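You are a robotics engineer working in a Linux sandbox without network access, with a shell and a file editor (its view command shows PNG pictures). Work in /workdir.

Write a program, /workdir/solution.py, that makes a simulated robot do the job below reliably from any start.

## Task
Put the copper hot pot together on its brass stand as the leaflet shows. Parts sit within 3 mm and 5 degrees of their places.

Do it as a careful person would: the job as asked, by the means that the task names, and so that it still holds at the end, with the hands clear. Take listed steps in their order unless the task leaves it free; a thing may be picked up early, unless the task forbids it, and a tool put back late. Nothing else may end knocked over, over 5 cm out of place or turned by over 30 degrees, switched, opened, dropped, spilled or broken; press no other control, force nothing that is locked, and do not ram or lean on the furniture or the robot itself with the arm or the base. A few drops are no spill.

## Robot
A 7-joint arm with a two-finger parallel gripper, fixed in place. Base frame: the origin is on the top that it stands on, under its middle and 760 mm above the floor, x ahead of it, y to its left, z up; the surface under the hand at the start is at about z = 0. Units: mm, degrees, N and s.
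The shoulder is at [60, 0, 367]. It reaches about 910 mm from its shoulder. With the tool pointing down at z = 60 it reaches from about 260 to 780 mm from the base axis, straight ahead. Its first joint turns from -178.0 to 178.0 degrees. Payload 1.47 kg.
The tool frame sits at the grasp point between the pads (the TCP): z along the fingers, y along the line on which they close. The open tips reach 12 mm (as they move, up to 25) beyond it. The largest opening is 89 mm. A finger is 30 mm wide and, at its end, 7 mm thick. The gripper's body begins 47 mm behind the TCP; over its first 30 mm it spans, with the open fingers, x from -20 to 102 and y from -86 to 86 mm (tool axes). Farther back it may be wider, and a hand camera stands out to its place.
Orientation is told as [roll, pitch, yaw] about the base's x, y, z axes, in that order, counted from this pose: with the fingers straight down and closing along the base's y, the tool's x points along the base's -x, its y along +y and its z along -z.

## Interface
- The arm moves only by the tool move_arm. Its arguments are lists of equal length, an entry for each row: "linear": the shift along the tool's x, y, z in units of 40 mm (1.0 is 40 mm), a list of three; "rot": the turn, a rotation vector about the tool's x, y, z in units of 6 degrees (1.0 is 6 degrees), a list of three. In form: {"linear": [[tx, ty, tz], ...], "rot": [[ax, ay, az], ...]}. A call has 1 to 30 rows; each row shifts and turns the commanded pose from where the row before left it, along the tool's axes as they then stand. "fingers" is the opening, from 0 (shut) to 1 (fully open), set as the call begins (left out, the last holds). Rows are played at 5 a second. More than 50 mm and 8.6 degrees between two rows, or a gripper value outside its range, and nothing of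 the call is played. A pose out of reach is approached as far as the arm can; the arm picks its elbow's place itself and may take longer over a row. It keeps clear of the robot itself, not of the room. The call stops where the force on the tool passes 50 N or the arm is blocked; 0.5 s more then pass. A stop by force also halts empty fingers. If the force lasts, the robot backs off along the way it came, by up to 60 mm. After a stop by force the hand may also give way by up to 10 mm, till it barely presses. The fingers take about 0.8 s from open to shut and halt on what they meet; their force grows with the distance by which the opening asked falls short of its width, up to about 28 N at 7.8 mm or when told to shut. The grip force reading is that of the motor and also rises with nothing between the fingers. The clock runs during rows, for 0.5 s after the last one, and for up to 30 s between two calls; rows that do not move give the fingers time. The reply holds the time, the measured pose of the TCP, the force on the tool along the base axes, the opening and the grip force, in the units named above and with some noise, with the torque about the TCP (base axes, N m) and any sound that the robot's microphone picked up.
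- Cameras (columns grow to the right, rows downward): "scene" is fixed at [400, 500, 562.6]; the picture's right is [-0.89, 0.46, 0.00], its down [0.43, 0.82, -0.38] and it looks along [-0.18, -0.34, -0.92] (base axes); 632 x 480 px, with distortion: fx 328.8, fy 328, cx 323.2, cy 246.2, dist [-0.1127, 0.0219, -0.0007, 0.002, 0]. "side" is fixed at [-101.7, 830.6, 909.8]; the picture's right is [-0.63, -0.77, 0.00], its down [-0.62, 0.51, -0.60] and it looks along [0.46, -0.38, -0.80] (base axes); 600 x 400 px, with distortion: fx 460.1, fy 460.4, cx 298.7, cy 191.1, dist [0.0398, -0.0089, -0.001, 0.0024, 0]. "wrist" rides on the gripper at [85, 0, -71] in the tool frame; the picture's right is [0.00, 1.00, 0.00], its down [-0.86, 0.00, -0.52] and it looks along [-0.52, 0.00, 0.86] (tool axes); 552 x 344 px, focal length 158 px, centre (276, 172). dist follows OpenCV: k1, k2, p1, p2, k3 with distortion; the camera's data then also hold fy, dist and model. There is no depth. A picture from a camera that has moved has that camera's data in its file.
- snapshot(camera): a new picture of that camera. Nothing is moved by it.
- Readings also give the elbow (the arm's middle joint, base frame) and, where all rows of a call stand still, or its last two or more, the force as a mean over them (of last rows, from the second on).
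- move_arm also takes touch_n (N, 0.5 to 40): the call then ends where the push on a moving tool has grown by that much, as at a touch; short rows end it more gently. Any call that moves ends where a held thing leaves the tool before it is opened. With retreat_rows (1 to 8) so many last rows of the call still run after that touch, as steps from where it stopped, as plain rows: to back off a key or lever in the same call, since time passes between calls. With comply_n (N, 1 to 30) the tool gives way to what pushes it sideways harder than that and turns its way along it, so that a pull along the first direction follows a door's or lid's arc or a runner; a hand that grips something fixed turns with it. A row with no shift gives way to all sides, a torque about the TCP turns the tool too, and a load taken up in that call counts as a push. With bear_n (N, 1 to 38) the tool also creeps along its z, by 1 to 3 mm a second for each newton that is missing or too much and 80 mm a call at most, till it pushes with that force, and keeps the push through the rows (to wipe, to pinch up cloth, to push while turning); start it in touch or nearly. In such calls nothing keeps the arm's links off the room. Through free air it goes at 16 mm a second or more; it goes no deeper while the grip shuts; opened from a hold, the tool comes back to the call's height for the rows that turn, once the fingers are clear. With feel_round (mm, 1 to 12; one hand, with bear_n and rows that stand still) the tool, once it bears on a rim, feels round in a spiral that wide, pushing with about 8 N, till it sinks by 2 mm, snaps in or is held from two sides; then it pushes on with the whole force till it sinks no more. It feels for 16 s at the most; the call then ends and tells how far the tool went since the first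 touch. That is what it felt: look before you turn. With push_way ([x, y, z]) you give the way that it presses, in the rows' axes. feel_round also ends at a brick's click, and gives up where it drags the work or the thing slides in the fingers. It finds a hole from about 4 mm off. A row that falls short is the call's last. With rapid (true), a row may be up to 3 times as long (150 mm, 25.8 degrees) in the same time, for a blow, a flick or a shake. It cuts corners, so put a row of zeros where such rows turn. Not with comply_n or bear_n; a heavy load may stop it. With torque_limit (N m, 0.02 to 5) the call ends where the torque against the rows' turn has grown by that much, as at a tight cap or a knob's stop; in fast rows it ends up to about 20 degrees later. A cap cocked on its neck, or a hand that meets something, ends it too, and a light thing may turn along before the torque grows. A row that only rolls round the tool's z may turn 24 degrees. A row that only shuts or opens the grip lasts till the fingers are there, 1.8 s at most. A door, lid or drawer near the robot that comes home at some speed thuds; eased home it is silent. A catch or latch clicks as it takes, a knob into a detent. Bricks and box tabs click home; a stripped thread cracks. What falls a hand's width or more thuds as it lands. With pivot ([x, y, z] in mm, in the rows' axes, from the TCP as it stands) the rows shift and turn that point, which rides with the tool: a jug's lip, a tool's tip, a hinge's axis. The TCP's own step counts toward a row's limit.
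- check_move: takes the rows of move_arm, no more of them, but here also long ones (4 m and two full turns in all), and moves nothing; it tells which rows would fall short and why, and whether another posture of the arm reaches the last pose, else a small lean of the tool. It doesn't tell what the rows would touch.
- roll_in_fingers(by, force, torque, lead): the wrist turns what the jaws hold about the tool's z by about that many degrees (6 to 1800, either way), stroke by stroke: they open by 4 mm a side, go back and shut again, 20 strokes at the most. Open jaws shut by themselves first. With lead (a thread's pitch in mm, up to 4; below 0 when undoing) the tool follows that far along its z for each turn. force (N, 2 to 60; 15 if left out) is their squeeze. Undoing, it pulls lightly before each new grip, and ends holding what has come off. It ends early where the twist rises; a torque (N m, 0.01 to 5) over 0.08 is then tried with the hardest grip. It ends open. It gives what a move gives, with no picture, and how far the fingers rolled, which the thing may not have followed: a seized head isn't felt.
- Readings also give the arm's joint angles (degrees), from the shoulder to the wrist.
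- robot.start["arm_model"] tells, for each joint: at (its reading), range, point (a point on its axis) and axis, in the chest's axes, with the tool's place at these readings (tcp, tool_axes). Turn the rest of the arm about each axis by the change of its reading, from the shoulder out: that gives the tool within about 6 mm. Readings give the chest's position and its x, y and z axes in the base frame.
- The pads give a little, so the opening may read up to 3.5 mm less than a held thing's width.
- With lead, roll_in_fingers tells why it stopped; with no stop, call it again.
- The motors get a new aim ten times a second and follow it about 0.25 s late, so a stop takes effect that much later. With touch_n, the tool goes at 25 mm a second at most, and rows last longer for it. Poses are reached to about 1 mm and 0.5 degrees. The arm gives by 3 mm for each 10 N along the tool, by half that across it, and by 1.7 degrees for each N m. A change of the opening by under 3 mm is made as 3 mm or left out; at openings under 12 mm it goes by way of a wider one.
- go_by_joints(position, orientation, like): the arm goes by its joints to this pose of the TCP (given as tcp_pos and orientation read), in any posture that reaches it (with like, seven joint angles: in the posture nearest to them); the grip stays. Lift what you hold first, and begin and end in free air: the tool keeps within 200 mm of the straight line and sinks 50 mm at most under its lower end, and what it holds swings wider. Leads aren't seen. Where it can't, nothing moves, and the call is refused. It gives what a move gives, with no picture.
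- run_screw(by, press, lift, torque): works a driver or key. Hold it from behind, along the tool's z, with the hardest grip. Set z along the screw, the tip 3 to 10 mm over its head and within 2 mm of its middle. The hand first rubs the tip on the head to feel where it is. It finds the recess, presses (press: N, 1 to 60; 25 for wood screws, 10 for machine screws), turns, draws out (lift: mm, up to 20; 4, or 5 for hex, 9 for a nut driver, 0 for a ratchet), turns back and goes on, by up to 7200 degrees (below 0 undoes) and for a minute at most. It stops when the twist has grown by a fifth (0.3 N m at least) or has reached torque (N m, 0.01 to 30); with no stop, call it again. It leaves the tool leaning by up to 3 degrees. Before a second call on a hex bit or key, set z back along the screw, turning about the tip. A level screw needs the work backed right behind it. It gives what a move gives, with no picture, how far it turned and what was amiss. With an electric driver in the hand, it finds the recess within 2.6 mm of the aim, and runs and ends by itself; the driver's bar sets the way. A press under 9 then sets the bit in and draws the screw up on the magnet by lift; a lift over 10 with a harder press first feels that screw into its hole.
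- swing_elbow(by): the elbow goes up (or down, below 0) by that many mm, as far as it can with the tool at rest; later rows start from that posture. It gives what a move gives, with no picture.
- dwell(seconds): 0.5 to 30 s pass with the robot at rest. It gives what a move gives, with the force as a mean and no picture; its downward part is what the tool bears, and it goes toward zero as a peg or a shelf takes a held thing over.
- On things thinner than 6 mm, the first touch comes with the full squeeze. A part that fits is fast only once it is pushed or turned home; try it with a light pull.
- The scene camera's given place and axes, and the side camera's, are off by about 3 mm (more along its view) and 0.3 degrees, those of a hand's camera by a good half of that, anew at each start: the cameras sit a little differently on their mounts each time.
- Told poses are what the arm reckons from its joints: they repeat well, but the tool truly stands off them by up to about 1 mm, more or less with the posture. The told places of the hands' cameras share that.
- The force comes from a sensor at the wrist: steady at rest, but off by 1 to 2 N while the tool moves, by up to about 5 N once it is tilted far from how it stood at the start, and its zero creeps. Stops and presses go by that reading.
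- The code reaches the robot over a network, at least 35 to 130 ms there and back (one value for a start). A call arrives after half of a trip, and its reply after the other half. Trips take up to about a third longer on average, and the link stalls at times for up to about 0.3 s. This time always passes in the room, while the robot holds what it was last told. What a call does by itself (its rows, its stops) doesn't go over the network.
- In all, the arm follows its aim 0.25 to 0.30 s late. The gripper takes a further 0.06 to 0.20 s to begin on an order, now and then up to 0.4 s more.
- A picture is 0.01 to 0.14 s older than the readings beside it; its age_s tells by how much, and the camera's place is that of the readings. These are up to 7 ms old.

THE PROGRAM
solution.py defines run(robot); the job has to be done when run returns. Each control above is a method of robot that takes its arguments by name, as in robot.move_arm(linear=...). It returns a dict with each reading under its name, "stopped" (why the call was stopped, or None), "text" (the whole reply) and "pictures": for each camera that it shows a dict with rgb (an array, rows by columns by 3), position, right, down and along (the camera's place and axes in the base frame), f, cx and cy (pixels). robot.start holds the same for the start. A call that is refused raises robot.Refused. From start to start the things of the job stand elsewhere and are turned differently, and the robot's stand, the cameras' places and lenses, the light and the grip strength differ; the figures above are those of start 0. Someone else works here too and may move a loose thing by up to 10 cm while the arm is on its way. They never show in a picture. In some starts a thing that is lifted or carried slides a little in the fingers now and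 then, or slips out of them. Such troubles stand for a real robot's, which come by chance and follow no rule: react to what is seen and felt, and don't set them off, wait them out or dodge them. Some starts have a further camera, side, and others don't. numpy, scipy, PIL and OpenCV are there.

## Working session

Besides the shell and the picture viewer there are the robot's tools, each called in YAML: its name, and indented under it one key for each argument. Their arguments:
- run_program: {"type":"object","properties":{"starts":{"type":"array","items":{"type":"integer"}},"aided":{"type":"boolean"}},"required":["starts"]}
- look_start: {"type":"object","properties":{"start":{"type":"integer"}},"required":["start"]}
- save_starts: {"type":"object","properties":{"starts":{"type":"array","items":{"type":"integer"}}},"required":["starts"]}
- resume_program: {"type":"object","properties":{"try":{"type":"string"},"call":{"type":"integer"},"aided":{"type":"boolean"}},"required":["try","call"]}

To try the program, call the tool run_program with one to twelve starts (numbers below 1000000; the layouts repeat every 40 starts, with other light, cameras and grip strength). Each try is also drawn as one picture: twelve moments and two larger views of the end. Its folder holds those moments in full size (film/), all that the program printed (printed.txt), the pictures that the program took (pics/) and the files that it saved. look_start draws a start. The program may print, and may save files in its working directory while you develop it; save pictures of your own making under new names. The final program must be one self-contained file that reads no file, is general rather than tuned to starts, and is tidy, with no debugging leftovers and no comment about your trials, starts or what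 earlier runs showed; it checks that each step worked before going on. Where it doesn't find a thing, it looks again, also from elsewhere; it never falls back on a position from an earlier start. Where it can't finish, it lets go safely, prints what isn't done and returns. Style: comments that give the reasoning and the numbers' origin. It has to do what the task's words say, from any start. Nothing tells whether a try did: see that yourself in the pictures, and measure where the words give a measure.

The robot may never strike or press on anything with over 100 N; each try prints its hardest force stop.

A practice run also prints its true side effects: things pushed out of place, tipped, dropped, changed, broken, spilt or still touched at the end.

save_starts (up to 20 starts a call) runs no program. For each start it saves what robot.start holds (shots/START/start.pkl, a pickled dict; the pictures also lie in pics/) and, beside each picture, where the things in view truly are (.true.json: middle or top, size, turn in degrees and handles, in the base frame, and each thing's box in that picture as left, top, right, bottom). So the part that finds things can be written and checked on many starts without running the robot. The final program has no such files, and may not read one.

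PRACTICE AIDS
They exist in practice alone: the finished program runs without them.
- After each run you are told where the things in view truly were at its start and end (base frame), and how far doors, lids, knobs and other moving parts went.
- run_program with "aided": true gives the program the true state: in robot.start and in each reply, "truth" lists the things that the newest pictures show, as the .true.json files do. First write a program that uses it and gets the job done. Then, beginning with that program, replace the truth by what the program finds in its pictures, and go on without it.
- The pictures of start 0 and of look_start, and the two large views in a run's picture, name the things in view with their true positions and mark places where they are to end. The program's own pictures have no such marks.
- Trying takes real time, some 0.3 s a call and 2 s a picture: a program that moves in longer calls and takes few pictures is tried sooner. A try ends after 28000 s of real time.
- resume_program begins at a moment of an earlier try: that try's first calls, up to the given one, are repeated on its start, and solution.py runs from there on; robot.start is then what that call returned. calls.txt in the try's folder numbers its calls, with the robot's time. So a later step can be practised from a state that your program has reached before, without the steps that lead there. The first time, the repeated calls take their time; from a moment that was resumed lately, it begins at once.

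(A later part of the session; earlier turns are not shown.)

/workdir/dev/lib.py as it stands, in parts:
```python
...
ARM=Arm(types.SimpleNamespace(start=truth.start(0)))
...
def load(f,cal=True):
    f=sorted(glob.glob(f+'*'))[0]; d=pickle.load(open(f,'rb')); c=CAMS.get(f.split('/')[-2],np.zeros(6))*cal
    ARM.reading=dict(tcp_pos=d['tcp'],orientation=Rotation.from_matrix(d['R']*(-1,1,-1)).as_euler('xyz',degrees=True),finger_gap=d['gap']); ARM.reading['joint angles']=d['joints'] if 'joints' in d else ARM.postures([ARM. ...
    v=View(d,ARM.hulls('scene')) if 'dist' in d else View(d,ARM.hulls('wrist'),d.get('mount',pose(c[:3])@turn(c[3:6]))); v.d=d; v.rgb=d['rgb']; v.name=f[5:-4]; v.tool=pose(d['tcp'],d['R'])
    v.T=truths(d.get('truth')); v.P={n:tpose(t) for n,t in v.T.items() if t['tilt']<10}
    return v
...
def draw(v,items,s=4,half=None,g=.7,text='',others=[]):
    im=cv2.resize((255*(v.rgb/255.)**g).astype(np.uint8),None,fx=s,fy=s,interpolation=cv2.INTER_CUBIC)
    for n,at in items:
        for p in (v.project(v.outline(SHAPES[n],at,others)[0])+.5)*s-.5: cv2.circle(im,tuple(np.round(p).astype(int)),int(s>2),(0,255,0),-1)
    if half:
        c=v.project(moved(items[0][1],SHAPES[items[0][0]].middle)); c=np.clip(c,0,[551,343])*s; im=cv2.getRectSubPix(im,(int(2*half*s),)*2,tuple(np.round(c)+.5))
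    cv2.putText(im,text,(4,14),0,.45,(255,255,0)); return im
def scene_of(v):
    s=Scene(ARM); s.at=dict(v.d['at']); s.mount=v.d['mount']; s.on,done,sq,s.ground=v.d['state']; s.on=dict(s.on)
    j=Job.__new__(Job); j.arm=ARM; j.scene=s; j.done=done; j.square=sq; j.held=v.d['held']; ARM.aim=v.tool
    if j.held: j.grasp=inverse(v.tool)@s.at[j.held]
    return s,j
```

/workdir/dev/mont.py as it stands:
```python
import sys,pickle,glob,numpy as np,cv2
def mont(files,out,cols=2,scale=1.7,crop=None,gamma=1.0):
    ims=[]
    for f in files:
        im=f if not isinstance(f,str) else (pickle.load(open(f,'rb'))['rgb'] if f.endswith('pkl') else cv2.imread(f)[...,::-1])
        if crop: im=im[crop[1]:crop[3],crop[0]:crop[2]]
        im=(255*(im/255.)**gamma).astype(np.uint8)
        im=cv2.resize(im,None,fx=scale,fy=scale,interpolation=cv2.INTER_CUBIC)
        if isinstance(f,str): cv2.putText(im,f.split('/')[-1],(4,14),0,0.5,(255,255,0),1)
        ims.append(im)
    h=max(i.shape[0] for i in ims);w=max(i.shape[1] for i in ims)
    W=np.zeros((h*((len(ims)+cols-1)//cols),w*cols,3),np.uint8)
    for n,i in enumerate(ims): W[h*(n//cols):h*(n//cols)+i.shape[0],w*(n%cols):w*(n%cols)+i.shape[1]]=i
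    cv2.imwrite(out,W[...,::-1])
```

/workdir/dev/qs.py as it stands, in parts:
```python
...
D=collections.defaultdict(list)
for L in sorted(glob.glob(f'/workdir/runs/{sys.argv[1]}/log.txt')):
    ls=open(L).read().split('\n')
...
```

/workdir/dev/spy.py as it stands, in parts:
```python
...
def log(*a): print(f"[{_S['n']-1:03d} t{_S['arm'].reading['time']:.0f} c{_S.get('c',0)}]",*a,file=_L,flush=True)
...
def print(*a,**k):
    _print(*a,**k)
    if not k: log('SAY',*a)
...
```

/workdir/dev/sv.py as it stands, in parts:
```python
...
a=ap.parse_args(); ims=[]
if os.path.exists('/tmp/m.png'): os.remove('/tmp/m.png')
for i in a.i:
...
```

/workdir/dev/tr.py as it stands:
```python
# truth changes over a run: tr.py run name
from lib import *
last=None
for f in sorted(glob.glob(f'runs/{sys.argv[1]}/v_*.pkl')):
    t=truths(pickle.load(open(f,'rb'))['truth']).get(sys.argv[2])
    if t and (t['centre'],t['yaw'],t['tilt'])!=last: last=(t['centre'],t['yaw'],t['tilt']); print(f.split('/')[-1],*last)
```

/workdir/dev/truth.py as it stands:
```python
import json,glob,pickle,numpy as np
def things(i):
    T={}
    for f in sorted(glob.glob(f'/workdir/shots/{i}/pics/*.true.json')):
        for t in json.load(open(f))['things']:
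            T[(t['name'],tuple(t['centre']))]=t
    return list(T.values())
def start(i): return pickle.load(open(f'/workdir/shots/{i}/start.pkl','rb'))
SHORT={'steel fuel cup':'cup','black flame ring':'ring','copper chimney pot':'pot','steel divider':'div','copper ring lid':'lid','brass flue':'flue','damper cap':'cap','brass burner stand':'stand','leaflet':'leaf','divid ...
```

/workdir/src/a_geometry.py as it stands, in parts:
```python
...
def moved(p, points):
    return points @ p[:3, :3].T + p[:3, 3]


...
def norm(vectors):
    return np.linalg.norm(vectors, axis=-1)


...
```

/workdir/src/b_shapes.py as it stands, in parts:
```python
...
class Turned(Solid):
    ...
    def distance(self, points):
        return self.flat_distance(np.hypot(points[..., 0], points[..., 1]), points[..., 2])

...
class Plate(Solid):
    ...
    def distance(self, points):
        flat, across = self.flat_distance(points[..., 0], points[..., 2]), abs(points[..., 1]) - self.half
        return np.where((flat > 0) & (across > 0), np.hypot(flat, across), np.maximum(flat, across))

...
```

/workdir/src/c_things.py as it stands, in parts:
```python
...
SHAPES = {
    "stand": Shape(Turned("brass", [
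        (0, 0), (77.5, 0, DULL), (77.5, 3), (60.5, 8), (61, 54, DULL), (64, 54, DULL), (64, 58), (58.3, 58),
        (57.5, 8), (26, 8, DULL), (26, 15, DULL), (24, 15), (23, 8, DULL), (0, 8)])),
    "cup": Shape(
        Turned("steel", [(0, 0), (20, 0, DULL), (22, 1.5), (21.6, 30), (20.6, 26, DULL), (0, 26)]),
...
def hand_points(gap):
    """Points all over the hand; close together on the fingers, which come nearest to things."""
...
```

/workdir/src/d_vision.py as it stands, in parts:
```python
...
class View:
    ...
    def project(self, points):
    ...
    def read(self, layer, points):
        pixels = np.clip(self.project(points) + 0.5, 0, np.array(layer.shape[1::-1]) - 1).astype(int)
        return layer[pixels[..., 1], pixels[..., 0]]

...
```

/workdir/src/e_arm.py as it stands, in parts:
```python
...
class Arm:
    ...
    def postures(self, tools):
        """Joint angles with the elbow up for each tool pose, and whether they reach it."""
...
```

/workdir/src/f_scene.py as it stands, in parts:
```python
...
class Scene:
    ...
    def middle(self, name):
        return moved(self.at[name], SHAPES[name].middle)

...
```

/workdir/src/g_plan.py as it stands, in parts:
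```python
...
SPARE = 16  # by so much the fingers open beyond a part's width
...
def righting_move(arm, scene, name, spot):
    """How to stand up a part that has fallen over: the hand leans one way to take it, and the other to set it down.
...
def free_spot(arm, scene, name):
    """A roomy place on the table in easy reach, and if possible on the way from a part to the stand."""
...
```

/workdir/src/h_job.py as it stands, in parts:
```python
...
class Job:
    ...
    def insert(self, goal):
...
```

run_program:
  starts: [15,16,20,23]
  aided: true

```text
start 15: the program ran to its end; ended at 501 s after 262 calls; force stops 0; side effects: none; picture: runs/022_start15/film.png
truly, at the start (base frame, mm): steel fuel cup middle [441.0, 556.0, 15.0], turned 27.0 degrees; black flame ring middle [559.0, 574.0, 10.0], turned 50.0 degrees; copper chimney pot middle [516.0, 390.0, 56.0], turned 172.0 degrees; steel divider middle [156.0, 623.0, 27.0], turned -6.0 degrees; steel divider middle [151.0, 576.0, 27.0], turned 174.0 degrees; copper ring lid middle [1.0, 413.0, 19.0], turned -169.0 degrees; brass flue middle [233.0, 313.0, 33.0], turned 5.0 degrees; damper cap middle [67.0, 622.0, 15.0], turned 157.0 degrees; divider rack middle [153.0, 599.0, 9.0], turned 174.0 degrees; brass burner stand middle [296.0, 454.0, 29.0], turned 175.0 degrees
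truly, at the end (base frame, mm): steel fuel cup middle [441.0, 556.0, 15.0], turned 27.0 degrees; black flame ring middle [559.0, 574.0, 10.0], turned 50.0 degrees; copper chimney pot middle [297.0, 454.0, 106.0], turned 175.0 degrees; steel divider middle [240.0, 590.0, 21.0], turned -7.0 degrees; steel divider middle [267.0, 552.0, 2.0], turned -11.0 degrees; copper ring lid middle [1.0, 413.0, 19.0], turned -169.0 degrees; brass flue middle [321.0, 272.0, 22.0], turned -73.0 degrees; damper cap middle [199.0, 336.0, 15.0], turned -106.0 degrees; brass burner stand middle [296.0, 454.0, 29.0], turned 175.0 degrees; divider rack middle [153.0, 597.0, 9.0], turned 173.0 degrees; leaflet middle [440.0, 146.0, 133.0], turned 177.0 degrees
The pot has slid by 9 mm in the fingers.
Setback with the first divider: the held thing left the tool.
Setback with the first divider: the first divider is nowhere to be seen.
FAILED the first divider isn't in its place after 2 tries
Setback with the second divider: the held thing left the tool.
Setback with the second divider: the second divider is nowhere to be seen.
FAILED the second divider isn't in its place after 2 tries
Setback with the flue: the held thing left the tool.
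Setback with the flue: the hand can't get at the flue.
FAILED the flue isn't in its place after 2 tries
Setback with the cap: the held thing left the tool.
Setback with the cap: the cap meets nothing to rest on.
FAILED the cap isn't in its place after 2 tries
The hot pot is put together.

start 16: the program ran to its end; ended at 380 s after 194 calls; force stops 0; side effects: none; picture: runs/022_start16/film.png
truly, at the start (base frame, mm): steel fuel cup middle [563.0, -452.0, 15.0], turned 56.0 degrees; black flame ring middle [522.0, -608.0, 10.0], turned -144.0 degrees; copper chimney pot middle [335.0, -601.0, 56.0], turned 93.0 degrees; steel divider middle [567.0, -252.0, 27.0], turned -126.0 degrees; steel divider middle [528.0, -223.0, 27.0], turned 54.0 degrees; copper ring lid middle [376.0, -103.0, 19.0], turned 96.0 degrees; brass flue middle [513.0, -61.0, 33.0], turned -13.0 degrees; damper cap middle [514.0, 53.0, 15.0], turned 170.0 degrees; divider rack middle [547.0, -238.0, 9.0], turned 54.0 degrees; brass burner stand middle [404.0, -346.0, 29.0], turned 85.0 degrees
truly, at the end (base frame, mm): steel fuel cup middle [563.0, -452.0, 15.0], turned 56.0 degrees; black flame ring middle [522.0, -608.0, 10.0], turned -144.0 degrees; copper chimney pot middle [404.0, -347.0, 106.0], turned 84.0 degrees; steel divider middle [494.0, -284.0, 2.0], turned -69.0 degrees; steel divider middle [507.0, -231.0, 39.0], turned 59.0 degrees; copper ring lid middle [376.0, -103.0, 19.0], turned 96.0 degrees; brass flue middle [484.0, -156.0, 33.0], turned -1.0 degrees; damper cap middle [290.0, -235.0, 15.0], turned 169.0 degrees; brass burner stand middle [404.0, -346.0, 29.0], turned 85.0 degrees; divider rack middle [545.0, -235.0, 9.0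], turned 54.0 degrees; leaflet middle [35.0, -452.0, 133.0], turned 94.0 degrees
Setback with the first divider: the held thing left the tool.
Setback with the first divider: the first divider is nowhere to be seen.
FAILED the first divider isn't in its place after 2 tries
Setback with the second divider: the held thing left the tool.
Setback with the second divider: the second divider is nowhere to be seen.
FAILED the second divider isn't in its place after 2 tries
The flue has moved by 78 mm.
Setback with the flue: the held thing left the tool.
FAILED the flue isn't in its place after 2 tries
Setback with the cap: the held thing left the tool.
The cap has slid by 1 mm in the fingers.
Setback with the cap: the cap meets nothing to rest on.
FAILED the cap isn't in its place after 2 tries
The hot pot is put together.

start 20: the program ran to its end; ended at 412 s after 195 calls; force stops 0; side effects: none; picture: runs/022_start20/film.png
truly, at the start (base frame, mm): steel fuel cup middle [747.0, 168.0, 15.0], turned -164.0 degrees; black flame ring middle [820.0, 15.0, 10.0], turned 9.0 degrees; copper chimney pot middle [704.0, -99.0, 56.0], turned -142.0 degrees; steel divider middle [671.0, 286.0, 27.0], turned -69.0 degrees; steel divider middle [626.0, 269.0, 27.0], turned 111.0 degrees; copper ring lid middle [412.0, 229.0, 19.0], turned 113.0 degrees; brass flue middle [446.0, 515.0, 33.0], turned -117.0 degrees; damper cap middle [540.0, 403.0, 15.0], turned 118.0 degrees; leaflet middle [385.0, -197.0, 133.0], turned 141.0 degrees
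truly, at the end (base frame, mm): steel fuel cup middle [747.0, 168.0, 15.0], turned -164.0 degrees; black flame ring middle [820.0, 15.0, 10.0], turned 9.0 degrees; copper chimney pot middle [601.0, 113.0, 106.0], turned -51.0 degrees; steel divider middle [645.0, 99.0, 70.0], turned -130.0 degrees; steel divider middle [588.0, 243.0, 2.0], turned 114.0 degrees; copper ring lid middle [412.0, 229.0, 19.0], turned 113.0 degrees; brass flue middle [566.0, 198.0, 21.0], turned -91.0 degrees; damper cap middle [528.0, 331.0, 15.0], turned 15.0 degrees; divider rack middle [646.0, 277.0, 9.0], turned 112.0 degrees; brass burner stand middle [601.0, 112.0, 29.0], turned 130.0 degrees
Setback with the first divider: the held thing left the tool.
Setback with the first divider: the first divider is nowhere to be seen.
FAILED the first divider isn't in its place after 2 tries
Setback with the second divider: the held thing left the tool.
Setback with the second divider: the second divider is nowhere to be seen.
FAILED the second divider isn't in its place after 2 tries
Setback with the flue: the held thing left the tool.
Setback with the flue: the hand can't get at the flue.
FAILED the flue isn't in its place after 2 tries
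Setback with the cap: the held thing left the tool.
Setback with the cap: the cap meets nothing to rest on.
While it was being set down, the arm fell short.
FAILED the cap isn't in its place after 2 tries
The hot pot is put together.

start 23: the program ran to its end; ended at 368 s after 176 calls; force stops 0; side effects: none; picture: runs/022_start23/film.png
truly, at the start (base frame, mm): steel fuel cup middle [631.0, 164.0, 15.0], turned 15.0 degrees; black flame ring middle [741.0, 36.0, 10.0], turned -87.0 degrees; copper chimney pot middle [685.0, -174.0, 56.0], turned 135.0 degrees; steel divider middle [516.0, 254.0, 27.0], turned -58.0 degrees; steel divider middle [475.0, 228.0, 27.0], turned 122.0 degrees; copper ring lid middle [292.0, 152.0, 19.0], turned 133.0 degrees; brass flue middle [393.0, 282.0, 33.0], turned 20.0 degrees; damper cap middle [345.0, 414.0, 15.0], turned -10.0 degrees; leaflet middle [332.0, -275.0, 133.0], turned 111.0 degrees; brass burner stand middle [530.0, 41.0, 29.0], turned 130.0 degrees
truly, at the end (base frame, mm): steel fuel cup middle [631.0, 164.0, 15.0], turned 15.0 degrees; black flame ring middle [741.0, 36.0, 10.0], turned -87.0 degrees; copper chimney pot middle [531.0, 40.0, 106.0], turned 130.0 degrees; steel divider middle [574.0, 72.0, 83.0], turned -52.0 degrees; steel divider middle [479.0, 133.0, 2.0], turned -68.0 degrees; copper ring lid middle [292.0, 152.0, 19.0], turned 133.0 degrees; brass flue middle [413.0, 61.0, 33.0], turned 67.0 degrees; damper cap middle [296.0, 336.0, 15.0], turned -9.0 degrees; divider rack middle [496.0, 241.0, 9.0], turned 122.0 degrees; brass burner stand middle [530.0, 41.0, 29.0], turned 130.0 degrees
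Setback with the first divider: the held thing left the tool.
Setback with the first divider: the first divider is nowhere to be seen.
FAILED the first divider isn't in its place after 2 tries
Setback with the second divider: the held thing left the tool.
Setback with the second divider: the second divider is nowhere to be seen.
FAILED the second divider isn't in its place after 2 tries
Setback with the flue: the held thing left the tool.
Setback with the flue: the flue isn't between the fingers.
FAILED the flue isn't in its place after 2 tries
Setback with the cap: the held thing left the tool.
Setback with the cap: the cap isn't between the fingers.
FAILED the cap isn't in its place after 2 tries
The hot pot is put together.
```

```bash
cd /workdir && grep -h "INJECT\|FIND\|right \|lower cap\|move cap" runs/022*/log.txt | cut -c1-170; cat > dev/fv.py <<'E'
# views of each find, centred on the true place: fv.py run key
from lib import *
import re
ims=[]
for L in sorted(glob.glob(f'runs/{sys.argv[1]}/log.txt')):
    for m in re.finditer(r'\[(\d+) .*INJECT ([a-z ]+) \d',open(L).read()):
        if sys.argv[2] not in m[2]: continue
        for k in 1,2:
            v=load(L[:-7]+f'v_{int(m[1])+k:03d}'); s,j=scene_of(v)
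            t=min([t for n,t in v.T.items() if sys.argv[2] in n],key=lambda t:norm((t['centre']-s.middle(m[2]))[:2]))
            im=draw(v,[],4); im=cv2.getRectSubPix(im,(340,340),tuple(np.round(v.project(np.array(t['centre']))*4)+.5)); cv2.putText(im,f"{v.name[4:-5]} z{t['centre'][2]} t{t['tilt']}",(4,14),0,.45,(255,255,0)); ims.append(im)
mont(ims,'/tmp/m.png',4,1)
E
python dev/fv.py '022*' div
```

```text
[020 t206 c112] INJECT first divider 5 20 [258.1, 578.1, 130.6]
[028 t247 c136] FIND first divider [258.1 578.3  83.7] yaw -6.8 tilt 0.1 true-bel [-38.3  13.   75.9] tilt 0 yaw -7 cpu 2
[032 t278 c153] INJECT second divider 13 30 [254.4, 507.4, 185.4]
[040 t318 c177] FIND second divider [253.4 507.4 138.4] yaw 79.4 tilt 0.5 true-bel [-115.1  -15.3  112. ] tilt 0 yaw -7 cpu 2
[044 t351 c194] INJECT flue 8 16 [270.2, 395.7, 211.6]
[052 t397 c218] FIND flue [288.6 266.2  23. ] yaw 96.0 tilt 93.5 true-bel [-2.  -0.5 -1.6] tilt 95 yaw -73 cpu 11
[052 t397 c218] right flue inf False
[052 t407 c220] move cap 0.0 16 ('lean 0', [-1.0, -6.0], '[288.6 266.2  81. ] yaw -35.0 tilt 0.0')
[056 t436 c235] INJECT cap 7 26 [109.6, 437.6, 80.5]
[058 t453 c241] FIND cap [ 95.9 477.6   0. ] yaw -0.2 tilt 0.0 true-bel [ 1.1 -1.4 -0.2] tilt 0 yaw 164 cpu 2
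[058 t453 c241] move cap 0.0 16 ('lean 0', [-4.0, -6.0], '[288.6 266.2  81. ] yaw -35.0 tilt 0.0')
[063 t496 c259] lower cap 0.3 [0.1, 0.3, 0.5] True gap 15.6 off [-0.2  0.3]
[019 t132 c60] INJECT first divider 4 18 [513.5, -297.6, 149.6]
[027 t173 c84] FIND first divider [ 514.  -298.1  103.2] yaw -116.4 tilt 0.2 true-bel [ 47.4  12.9 112.9] tilt 0 yaw 54 cpu 2
[031 t203 c101] INJECT second divider 5 15 [471.2, -257.6, 184.2]
[039 t247 c125] FIND second divider [ 470.7 -257.7  137.6] yaw 68.3 tilt 0.1 true-bel [ -5.1  36.2 122. ] tilt 0 yaw 59 cpu 2
[046 t289 c148] INJECT flue 3 22 [457.0, -154.0, 80.7]
[046 t296 c150] move cap 0.0 16 ('lean 0', [7.0, -1.0], '[ 457.1 -154.7  100.2] yaw -20.0 tilt 0.0')
[050 t316 c164] INJECT cap 5 16 [479.6, -72.7, 99.7]
[053 t332 c171] FIND cap [490.5 -34.4   0. ] yaw -0.1 tilt 0.0 true-bel [ 0.6 -0.6 -0.2] tilt 0 yaw 154 cpu 2
[053 t332 c171] move cap 0.0 16 ('lean 0', [-5.0, -1.0], '[ 457.1 -154.7  100.2] yaw -20.0 tilt 0.0')
[059 t375 c191] lower cap 0.3 [-0.3, 0.3, 0.5] True gap 16.0 off [0.4 0.4]
[019 t136 c60] INJECT first divider 13 18 [644.2, 90.7, 237.1]
[027 t182 c84] FIND first divider [644.7  90.9 190.7] yaw -52.7 tilt 0.0 true-bel [-43.8  -3.1 134.5] tilt 81 yaw -130 cpu 2
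[031 t212 c101] INJECT second divider 3 15 [609.2, 235.7, 155.5]
[039 t249 c125] FIND second divider [609.  235.2 108.3] yaw 116.9 tilt 0.3 true-bel [-46.9  17.  118.7] tilt 90 yaw 114 cpu 2
[043 t283 c142] INJECT flue 14 30 [501.9, 214.6, 125.5]
[045 t301 c148] FIND flue [596.9 250.   23. ] yaw -83.0 tilt 93.5 true-bel [ 2.6 -0.5 -2. ] tilt 90 yaw -89 cpu 2
[045 t301 c148] right flue inf False
[045 t306 c150] move cap 9.0 16 ('lean 0', [-5.0, 90.0], '[596.9 250.   81. ] yaw -110.0 tilt 0.0')
[049 t331 c165] INJECT cap 16 22 [582.4, 264.9, 219.2]
[052 t351 c172] FIND cap [560.5 278.4  -0. ] yaw 0.0 tilt 0.0 true-bel [ 0.6 -0.2 -0.2] tilt 0 yaw 15 cpu 3
[052 t351 c172] move cap 55.5 16 ('lean 60', [140.0, 134.0], '[596.9 250.   81. ] yaw -5.0 tilt 0.0')
[052 t351 c172] move cap 49.4 16 ('lean 60', [140.0, -2.0], '[530.  334.9   0. ] yaw 120.0 tilt 0.0')
[019 t135 c59] INJECT first divider 14 21 [572.3, 44.9, 233.2]
[027 t181 c83] FIND first divider [572.8  45.2 185.6] yaw -52.4 tilt 0.4 true-bel [ -5.    1.5 126.1] tilt 0 yaw -52 cpu 2
[031 t208 c99] INJECT second divider 7 15 [491.1, 134.6, 188.1]
[039 t252 c123] FIND second divider [491.7 134.5 141.4] yaw 126.3 tilt 0.1 true-bel [-80.9  82.3  59.9] tilt 0 yaw -52 cpu 2
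[043 t279 c139] INJECT flue 14 25 [462.7, 64.3, 195.0]
[045 t296 c145] FIND flue [413.   61.2   0. ] yaw 0.0 tilt 0.0 true-bel [ 1.2  0.3 -0. ] tilt 0 yaw 66 cpu 1
[048 t324 c156] move cap 7.5 16 ('lean 15', [-36.0, 0.0], '[414.3  60.8  57.1] yaw -50.1 tilt 0.0')
[050 t341 c164] FIND cap [345.5 414.4  -0.2] yaw -0.0 tilt 3.0 true-bel [-1.   0.4 -0.4] tilt 0 yaw -10 cpu 2
[050 t341 c164] move cap 6.1 16 ('lean 15', [4.0, 1.0], '[414.3  60.8  57.1] yaw -35.1 tilt 0.0')
```

View /tmp/m.png

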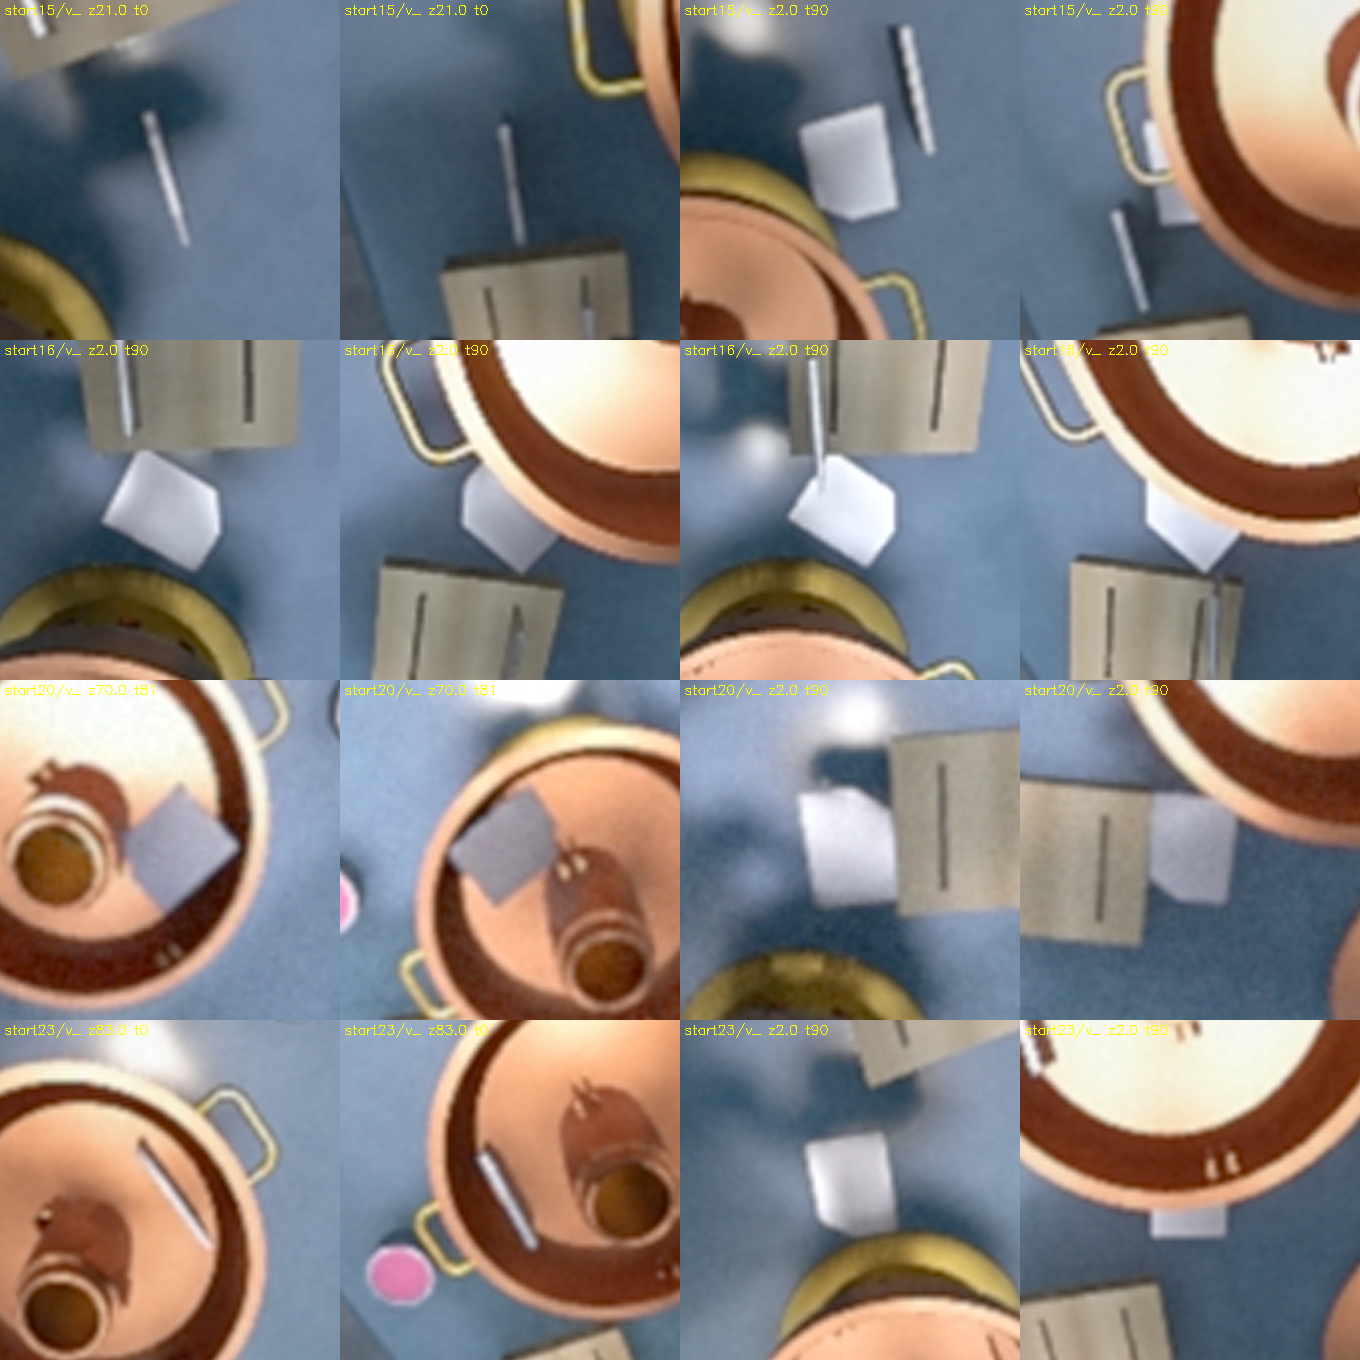

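```bash
cd /workdir && cat > dev/t6.py <<'E'
from lib import *
v=load('runs/022_start15/v_053'); s,j=scene_of(v); n='flue'
print({k:a[:3,3].round() for k,a in s.at.items()})
spot=free_spot(ARM,s,n); print(spot[:3,3])
aw=awkwardness
def awk(*a):
    r=aw(*a); ang,re=ARM.postures(a[3]); print(len(r),re.sum(),np.isfinite(r).sum(),r.min()); return r
import lib; lib.awkwardness=awk
t=time.time(); m=righting_move(ARM,s,n,spot); print(m.cost,time.time()-t)
E
python dev/t6.py | head -20; python dev/tr.py 022_start15 flue;  python dev/tr.py 022_start20 flue; grep -A6 "FIND flue" runs/022_start23/log.txt | cut -c1-150
```

```text
{'pedestal': array([0., 0., 0.]), 'leaflet': array([441., 145.,  -4.]), 'stand': array([296., 453.,   0.]), 'pot': array([296., 454.,  50.]), 'lid': array([  1., 414.,   0.]), 'rack': array([153., 597.,   1.]), 'cup': array([442., 555.,   0.]), 'flue': array([289., 266.,  23.]), 'cap': array([ 67., 622.,   0.]), 'ring': array([560., 573.,   0.]), 'first divider': array([258., 578.,  84.]), 'second divider': array([253., 507., 138.])}
[380. 320.   0.]
54 41 0 inf
inf 0.08280372619628906
v_000_h.pkl [233.0, 313.0, 33.0] 5.0 0
v_044_h.pkl [233.0, 314.0, 33.0] 5.0 0
v_045_h.pkl [321.0, 272.0, 22.0] -73.0 95
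v_000_h.pkl [446.0, 515.0, 33.0] -117.0 0
v_043_h.pkl [445.0, 516.0, 33.0] -119.0 0
v_044_h.pkl [566.0, 244.0, 23.0] -89.0 90
v_050_h.pkl [566.0, 198.0, 21.0] -91.0 95
[045 t296 c145] FIND flue [413.   61.2   0. ] yaw 0.0 tilt 0.0 true-bel [ 1.2  0.3 -0. ] tilt 0 yaw 66 cpu 1
[045 t296 c145] move flue 11.3 43.7 ('lean 15', [-2.0, -7.0], '[531.7  41.  149.7] yaw -6.0 tilt 0.0')
[047 t311 c150] refit flue True [0.86, 0.86] [ 1.3 -0.5 -0.9] [ 0.  0. -0.]
[048 t321 c154] SAY Setback with the flue: the flue isn't between the fingers.
[048 t324 c156] SAY FAILED the flue isn't in its place after 2 tries
[048 t324 c156] move cap 7.5 16 ('lean 15', [-36.0, 0.0], '[414.3  60.8  57.1] yaw -50.1 tilt 0.0')
[048 t326 c158] STOP stopped in row 2: the held thing left the tool; the commanded pose is now the measured one [412.9, 58.3, 126.5] [0.0, 0.4, 0.3]
```

```bash
cd /workdir && python - <<'E'
import sys; sys.path.insert(0,'dev')
from lib import *
ims=[]
for r,i,k in ('022_start23',48,48),('022_start15',45,53),('022_start15',49,53),('022_start20',44,46):
    v=load(f'runs/{r}/v_{i:03d}'); at=load(f'runs/{r}/v_{k:03d}').d['at']
    ims.append(draw(v,[(n,at[n]) for n in ('flue','leaflet')],1.3,text=v.name))
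mont(ims,'/tmp/m.png',2,1)
E
```

```text
(no output)
```

View /tmp/m.png

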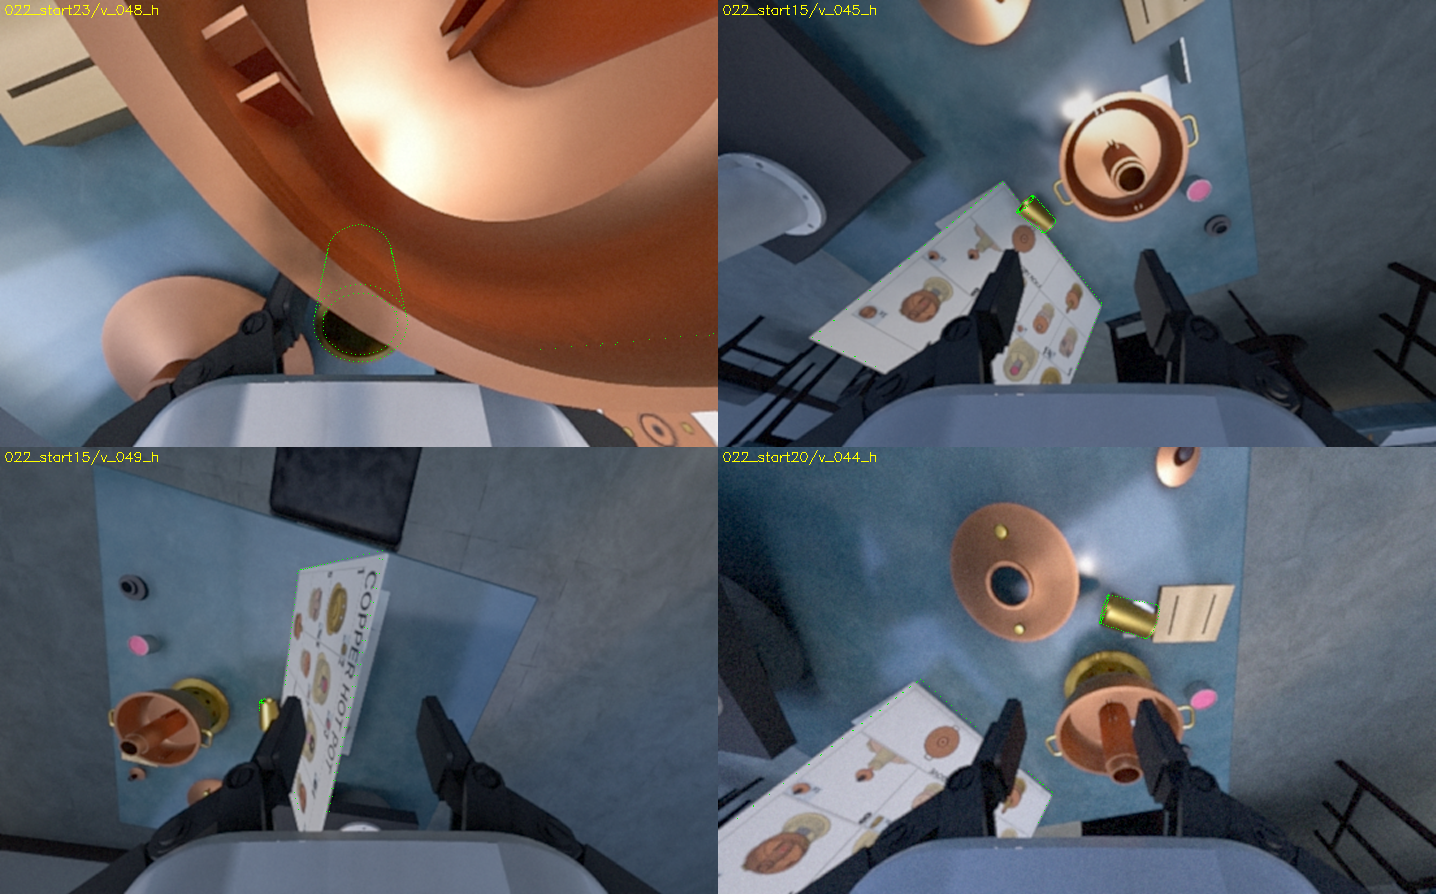

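```bash
cd /workdir && cat > dev/t6.py <<'E'
from lib import *
v=load(sys.argv[1]); s,j=scene_of(v); n='flue'
spot=free_spot(ARM,s,n); print(spot[:3,3])
aw=awkwardness
def awk(*a):
    r=aw(*a); ang,re=ARM.postures(a[3]); print(len(r),re.sum(),np.isfinite(r).sum(),r.min())
    for t,k in zip(a[3],re):
        if abs(t[2,1])<.1:
            P=moved(t,hand_points(a[4]+SPARE)); d={m:SHAPES[m].distance(p,P) for m,p in s.at.items() if m!=n}; m=min(d,key=lambda m:d[m].min())
            print(t[:3,2],t[:3,0],k,m,d[m].min().round(1),hand_points(a[4]+SPARE)[d[m].argmin()],P[:,2].min().round(1))
    return r
import lib; lib.awkwardness=awk
t=time.time(); m=righting_move(ARM,s,n,spot); print(m.cost,time.time()-t)
E
python dev/t6.py runs/022_start15/v_053 | head -22
```

```text
[380. 320.   0.]
54 41 0 inf
[ 0.83  0.09 -0.55] [-0.55 -0.06 -0.83] True pedestal -2.5 [  40.  -25. -174.] -27.1
[ 0.66  0.07 -0.75] [-0.74 -0.08 -0.66] True leaflet -1.5 [ 16.   -33.58  12.44] 6.3
[ 0.44  0.05 -0.89] [-0.89 -0.09 -0.45] True leaflet -1.5 [  9.   -63.02 -41.56] 9.0
[ 0.2   0.02 -0.98] [-0.97 -0.1  -0.2 ] True leaflet -1.4 [ 10.67 -42.42   7.1 ] 12.5
[-0.06 -0.01 -1.  ] [-0.99 -0.1   0.06] True leaflet -1.4 [  5.33 -36.25  21.44] 14.6
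[-0.32 -0.03 -0.95] [-0.94 -0.1   0.32] True leaflet -1.5 [  5.33 -42.25  12.44] 10.8
[-0.55 -0.06 -0.83] [-0.83 -0.09  0.55] False leaflet -1.4 [-16.   -36.25  16.94] 7.6
[-0.74 -0.08 -0.66] [-0.66 -0.07  0.75] False leaflet -1.4 [-16.   -36.25  12.44] 5.4
[-0.89 -0.09 -0.45] [-0.44 -0.05  0.89] False leaflet -1.5 [-10.67 -36.25  12.44] 4.3
[-0.89 -0.09 -0.45] [ 0.44  0.05 -0.89] True leaflet -1.5 [10.67 36.25 12.44] -42.6
[-0.74 -0.08 -0.66] [ 0.66  0.07 -0.75] True leaflet -1.4 [16.   36.25 12.44] -8.5
[-0.55 -0.06 -0.83] [ 0.83  0.09 -0.55] True leaflet -1.4 [16.   36.25 16.94] 7.6
[-0.32 -0.03 -0.95] [ 0.94  0.1  -0.32] True leaflet -1.5 [-5.33 42.25 12.44] 10.8
[-0.06 -0.01 -1.  ] [ 0.99  0.1  -0.06] True leaflet -1.4 [-5.33 36.25 21.44] 14.6
[ 0.2   0.02 -0.98] [0.97 0.1  0.2 ] True leaflet -1.4 [-10.67  42.42   7.1 ] 12.5
[ 0.44  0.05 -0.89] [0.89 0.09 0.45] True leaflet -1.5 [ -9.    63.02 -41.56] 9.0
[ 0.66  0.07 -0.75] [0.74 0.08 0.66] False leaflet -1.5 [-16.    33.58  12.44] 6.3
[ 0.83  0.09 -0.55] [0.55 0.06 0.83] False pedestal -2.5 [ -40.   25. -174.] 4.7
inf 0.09050488471984863
```

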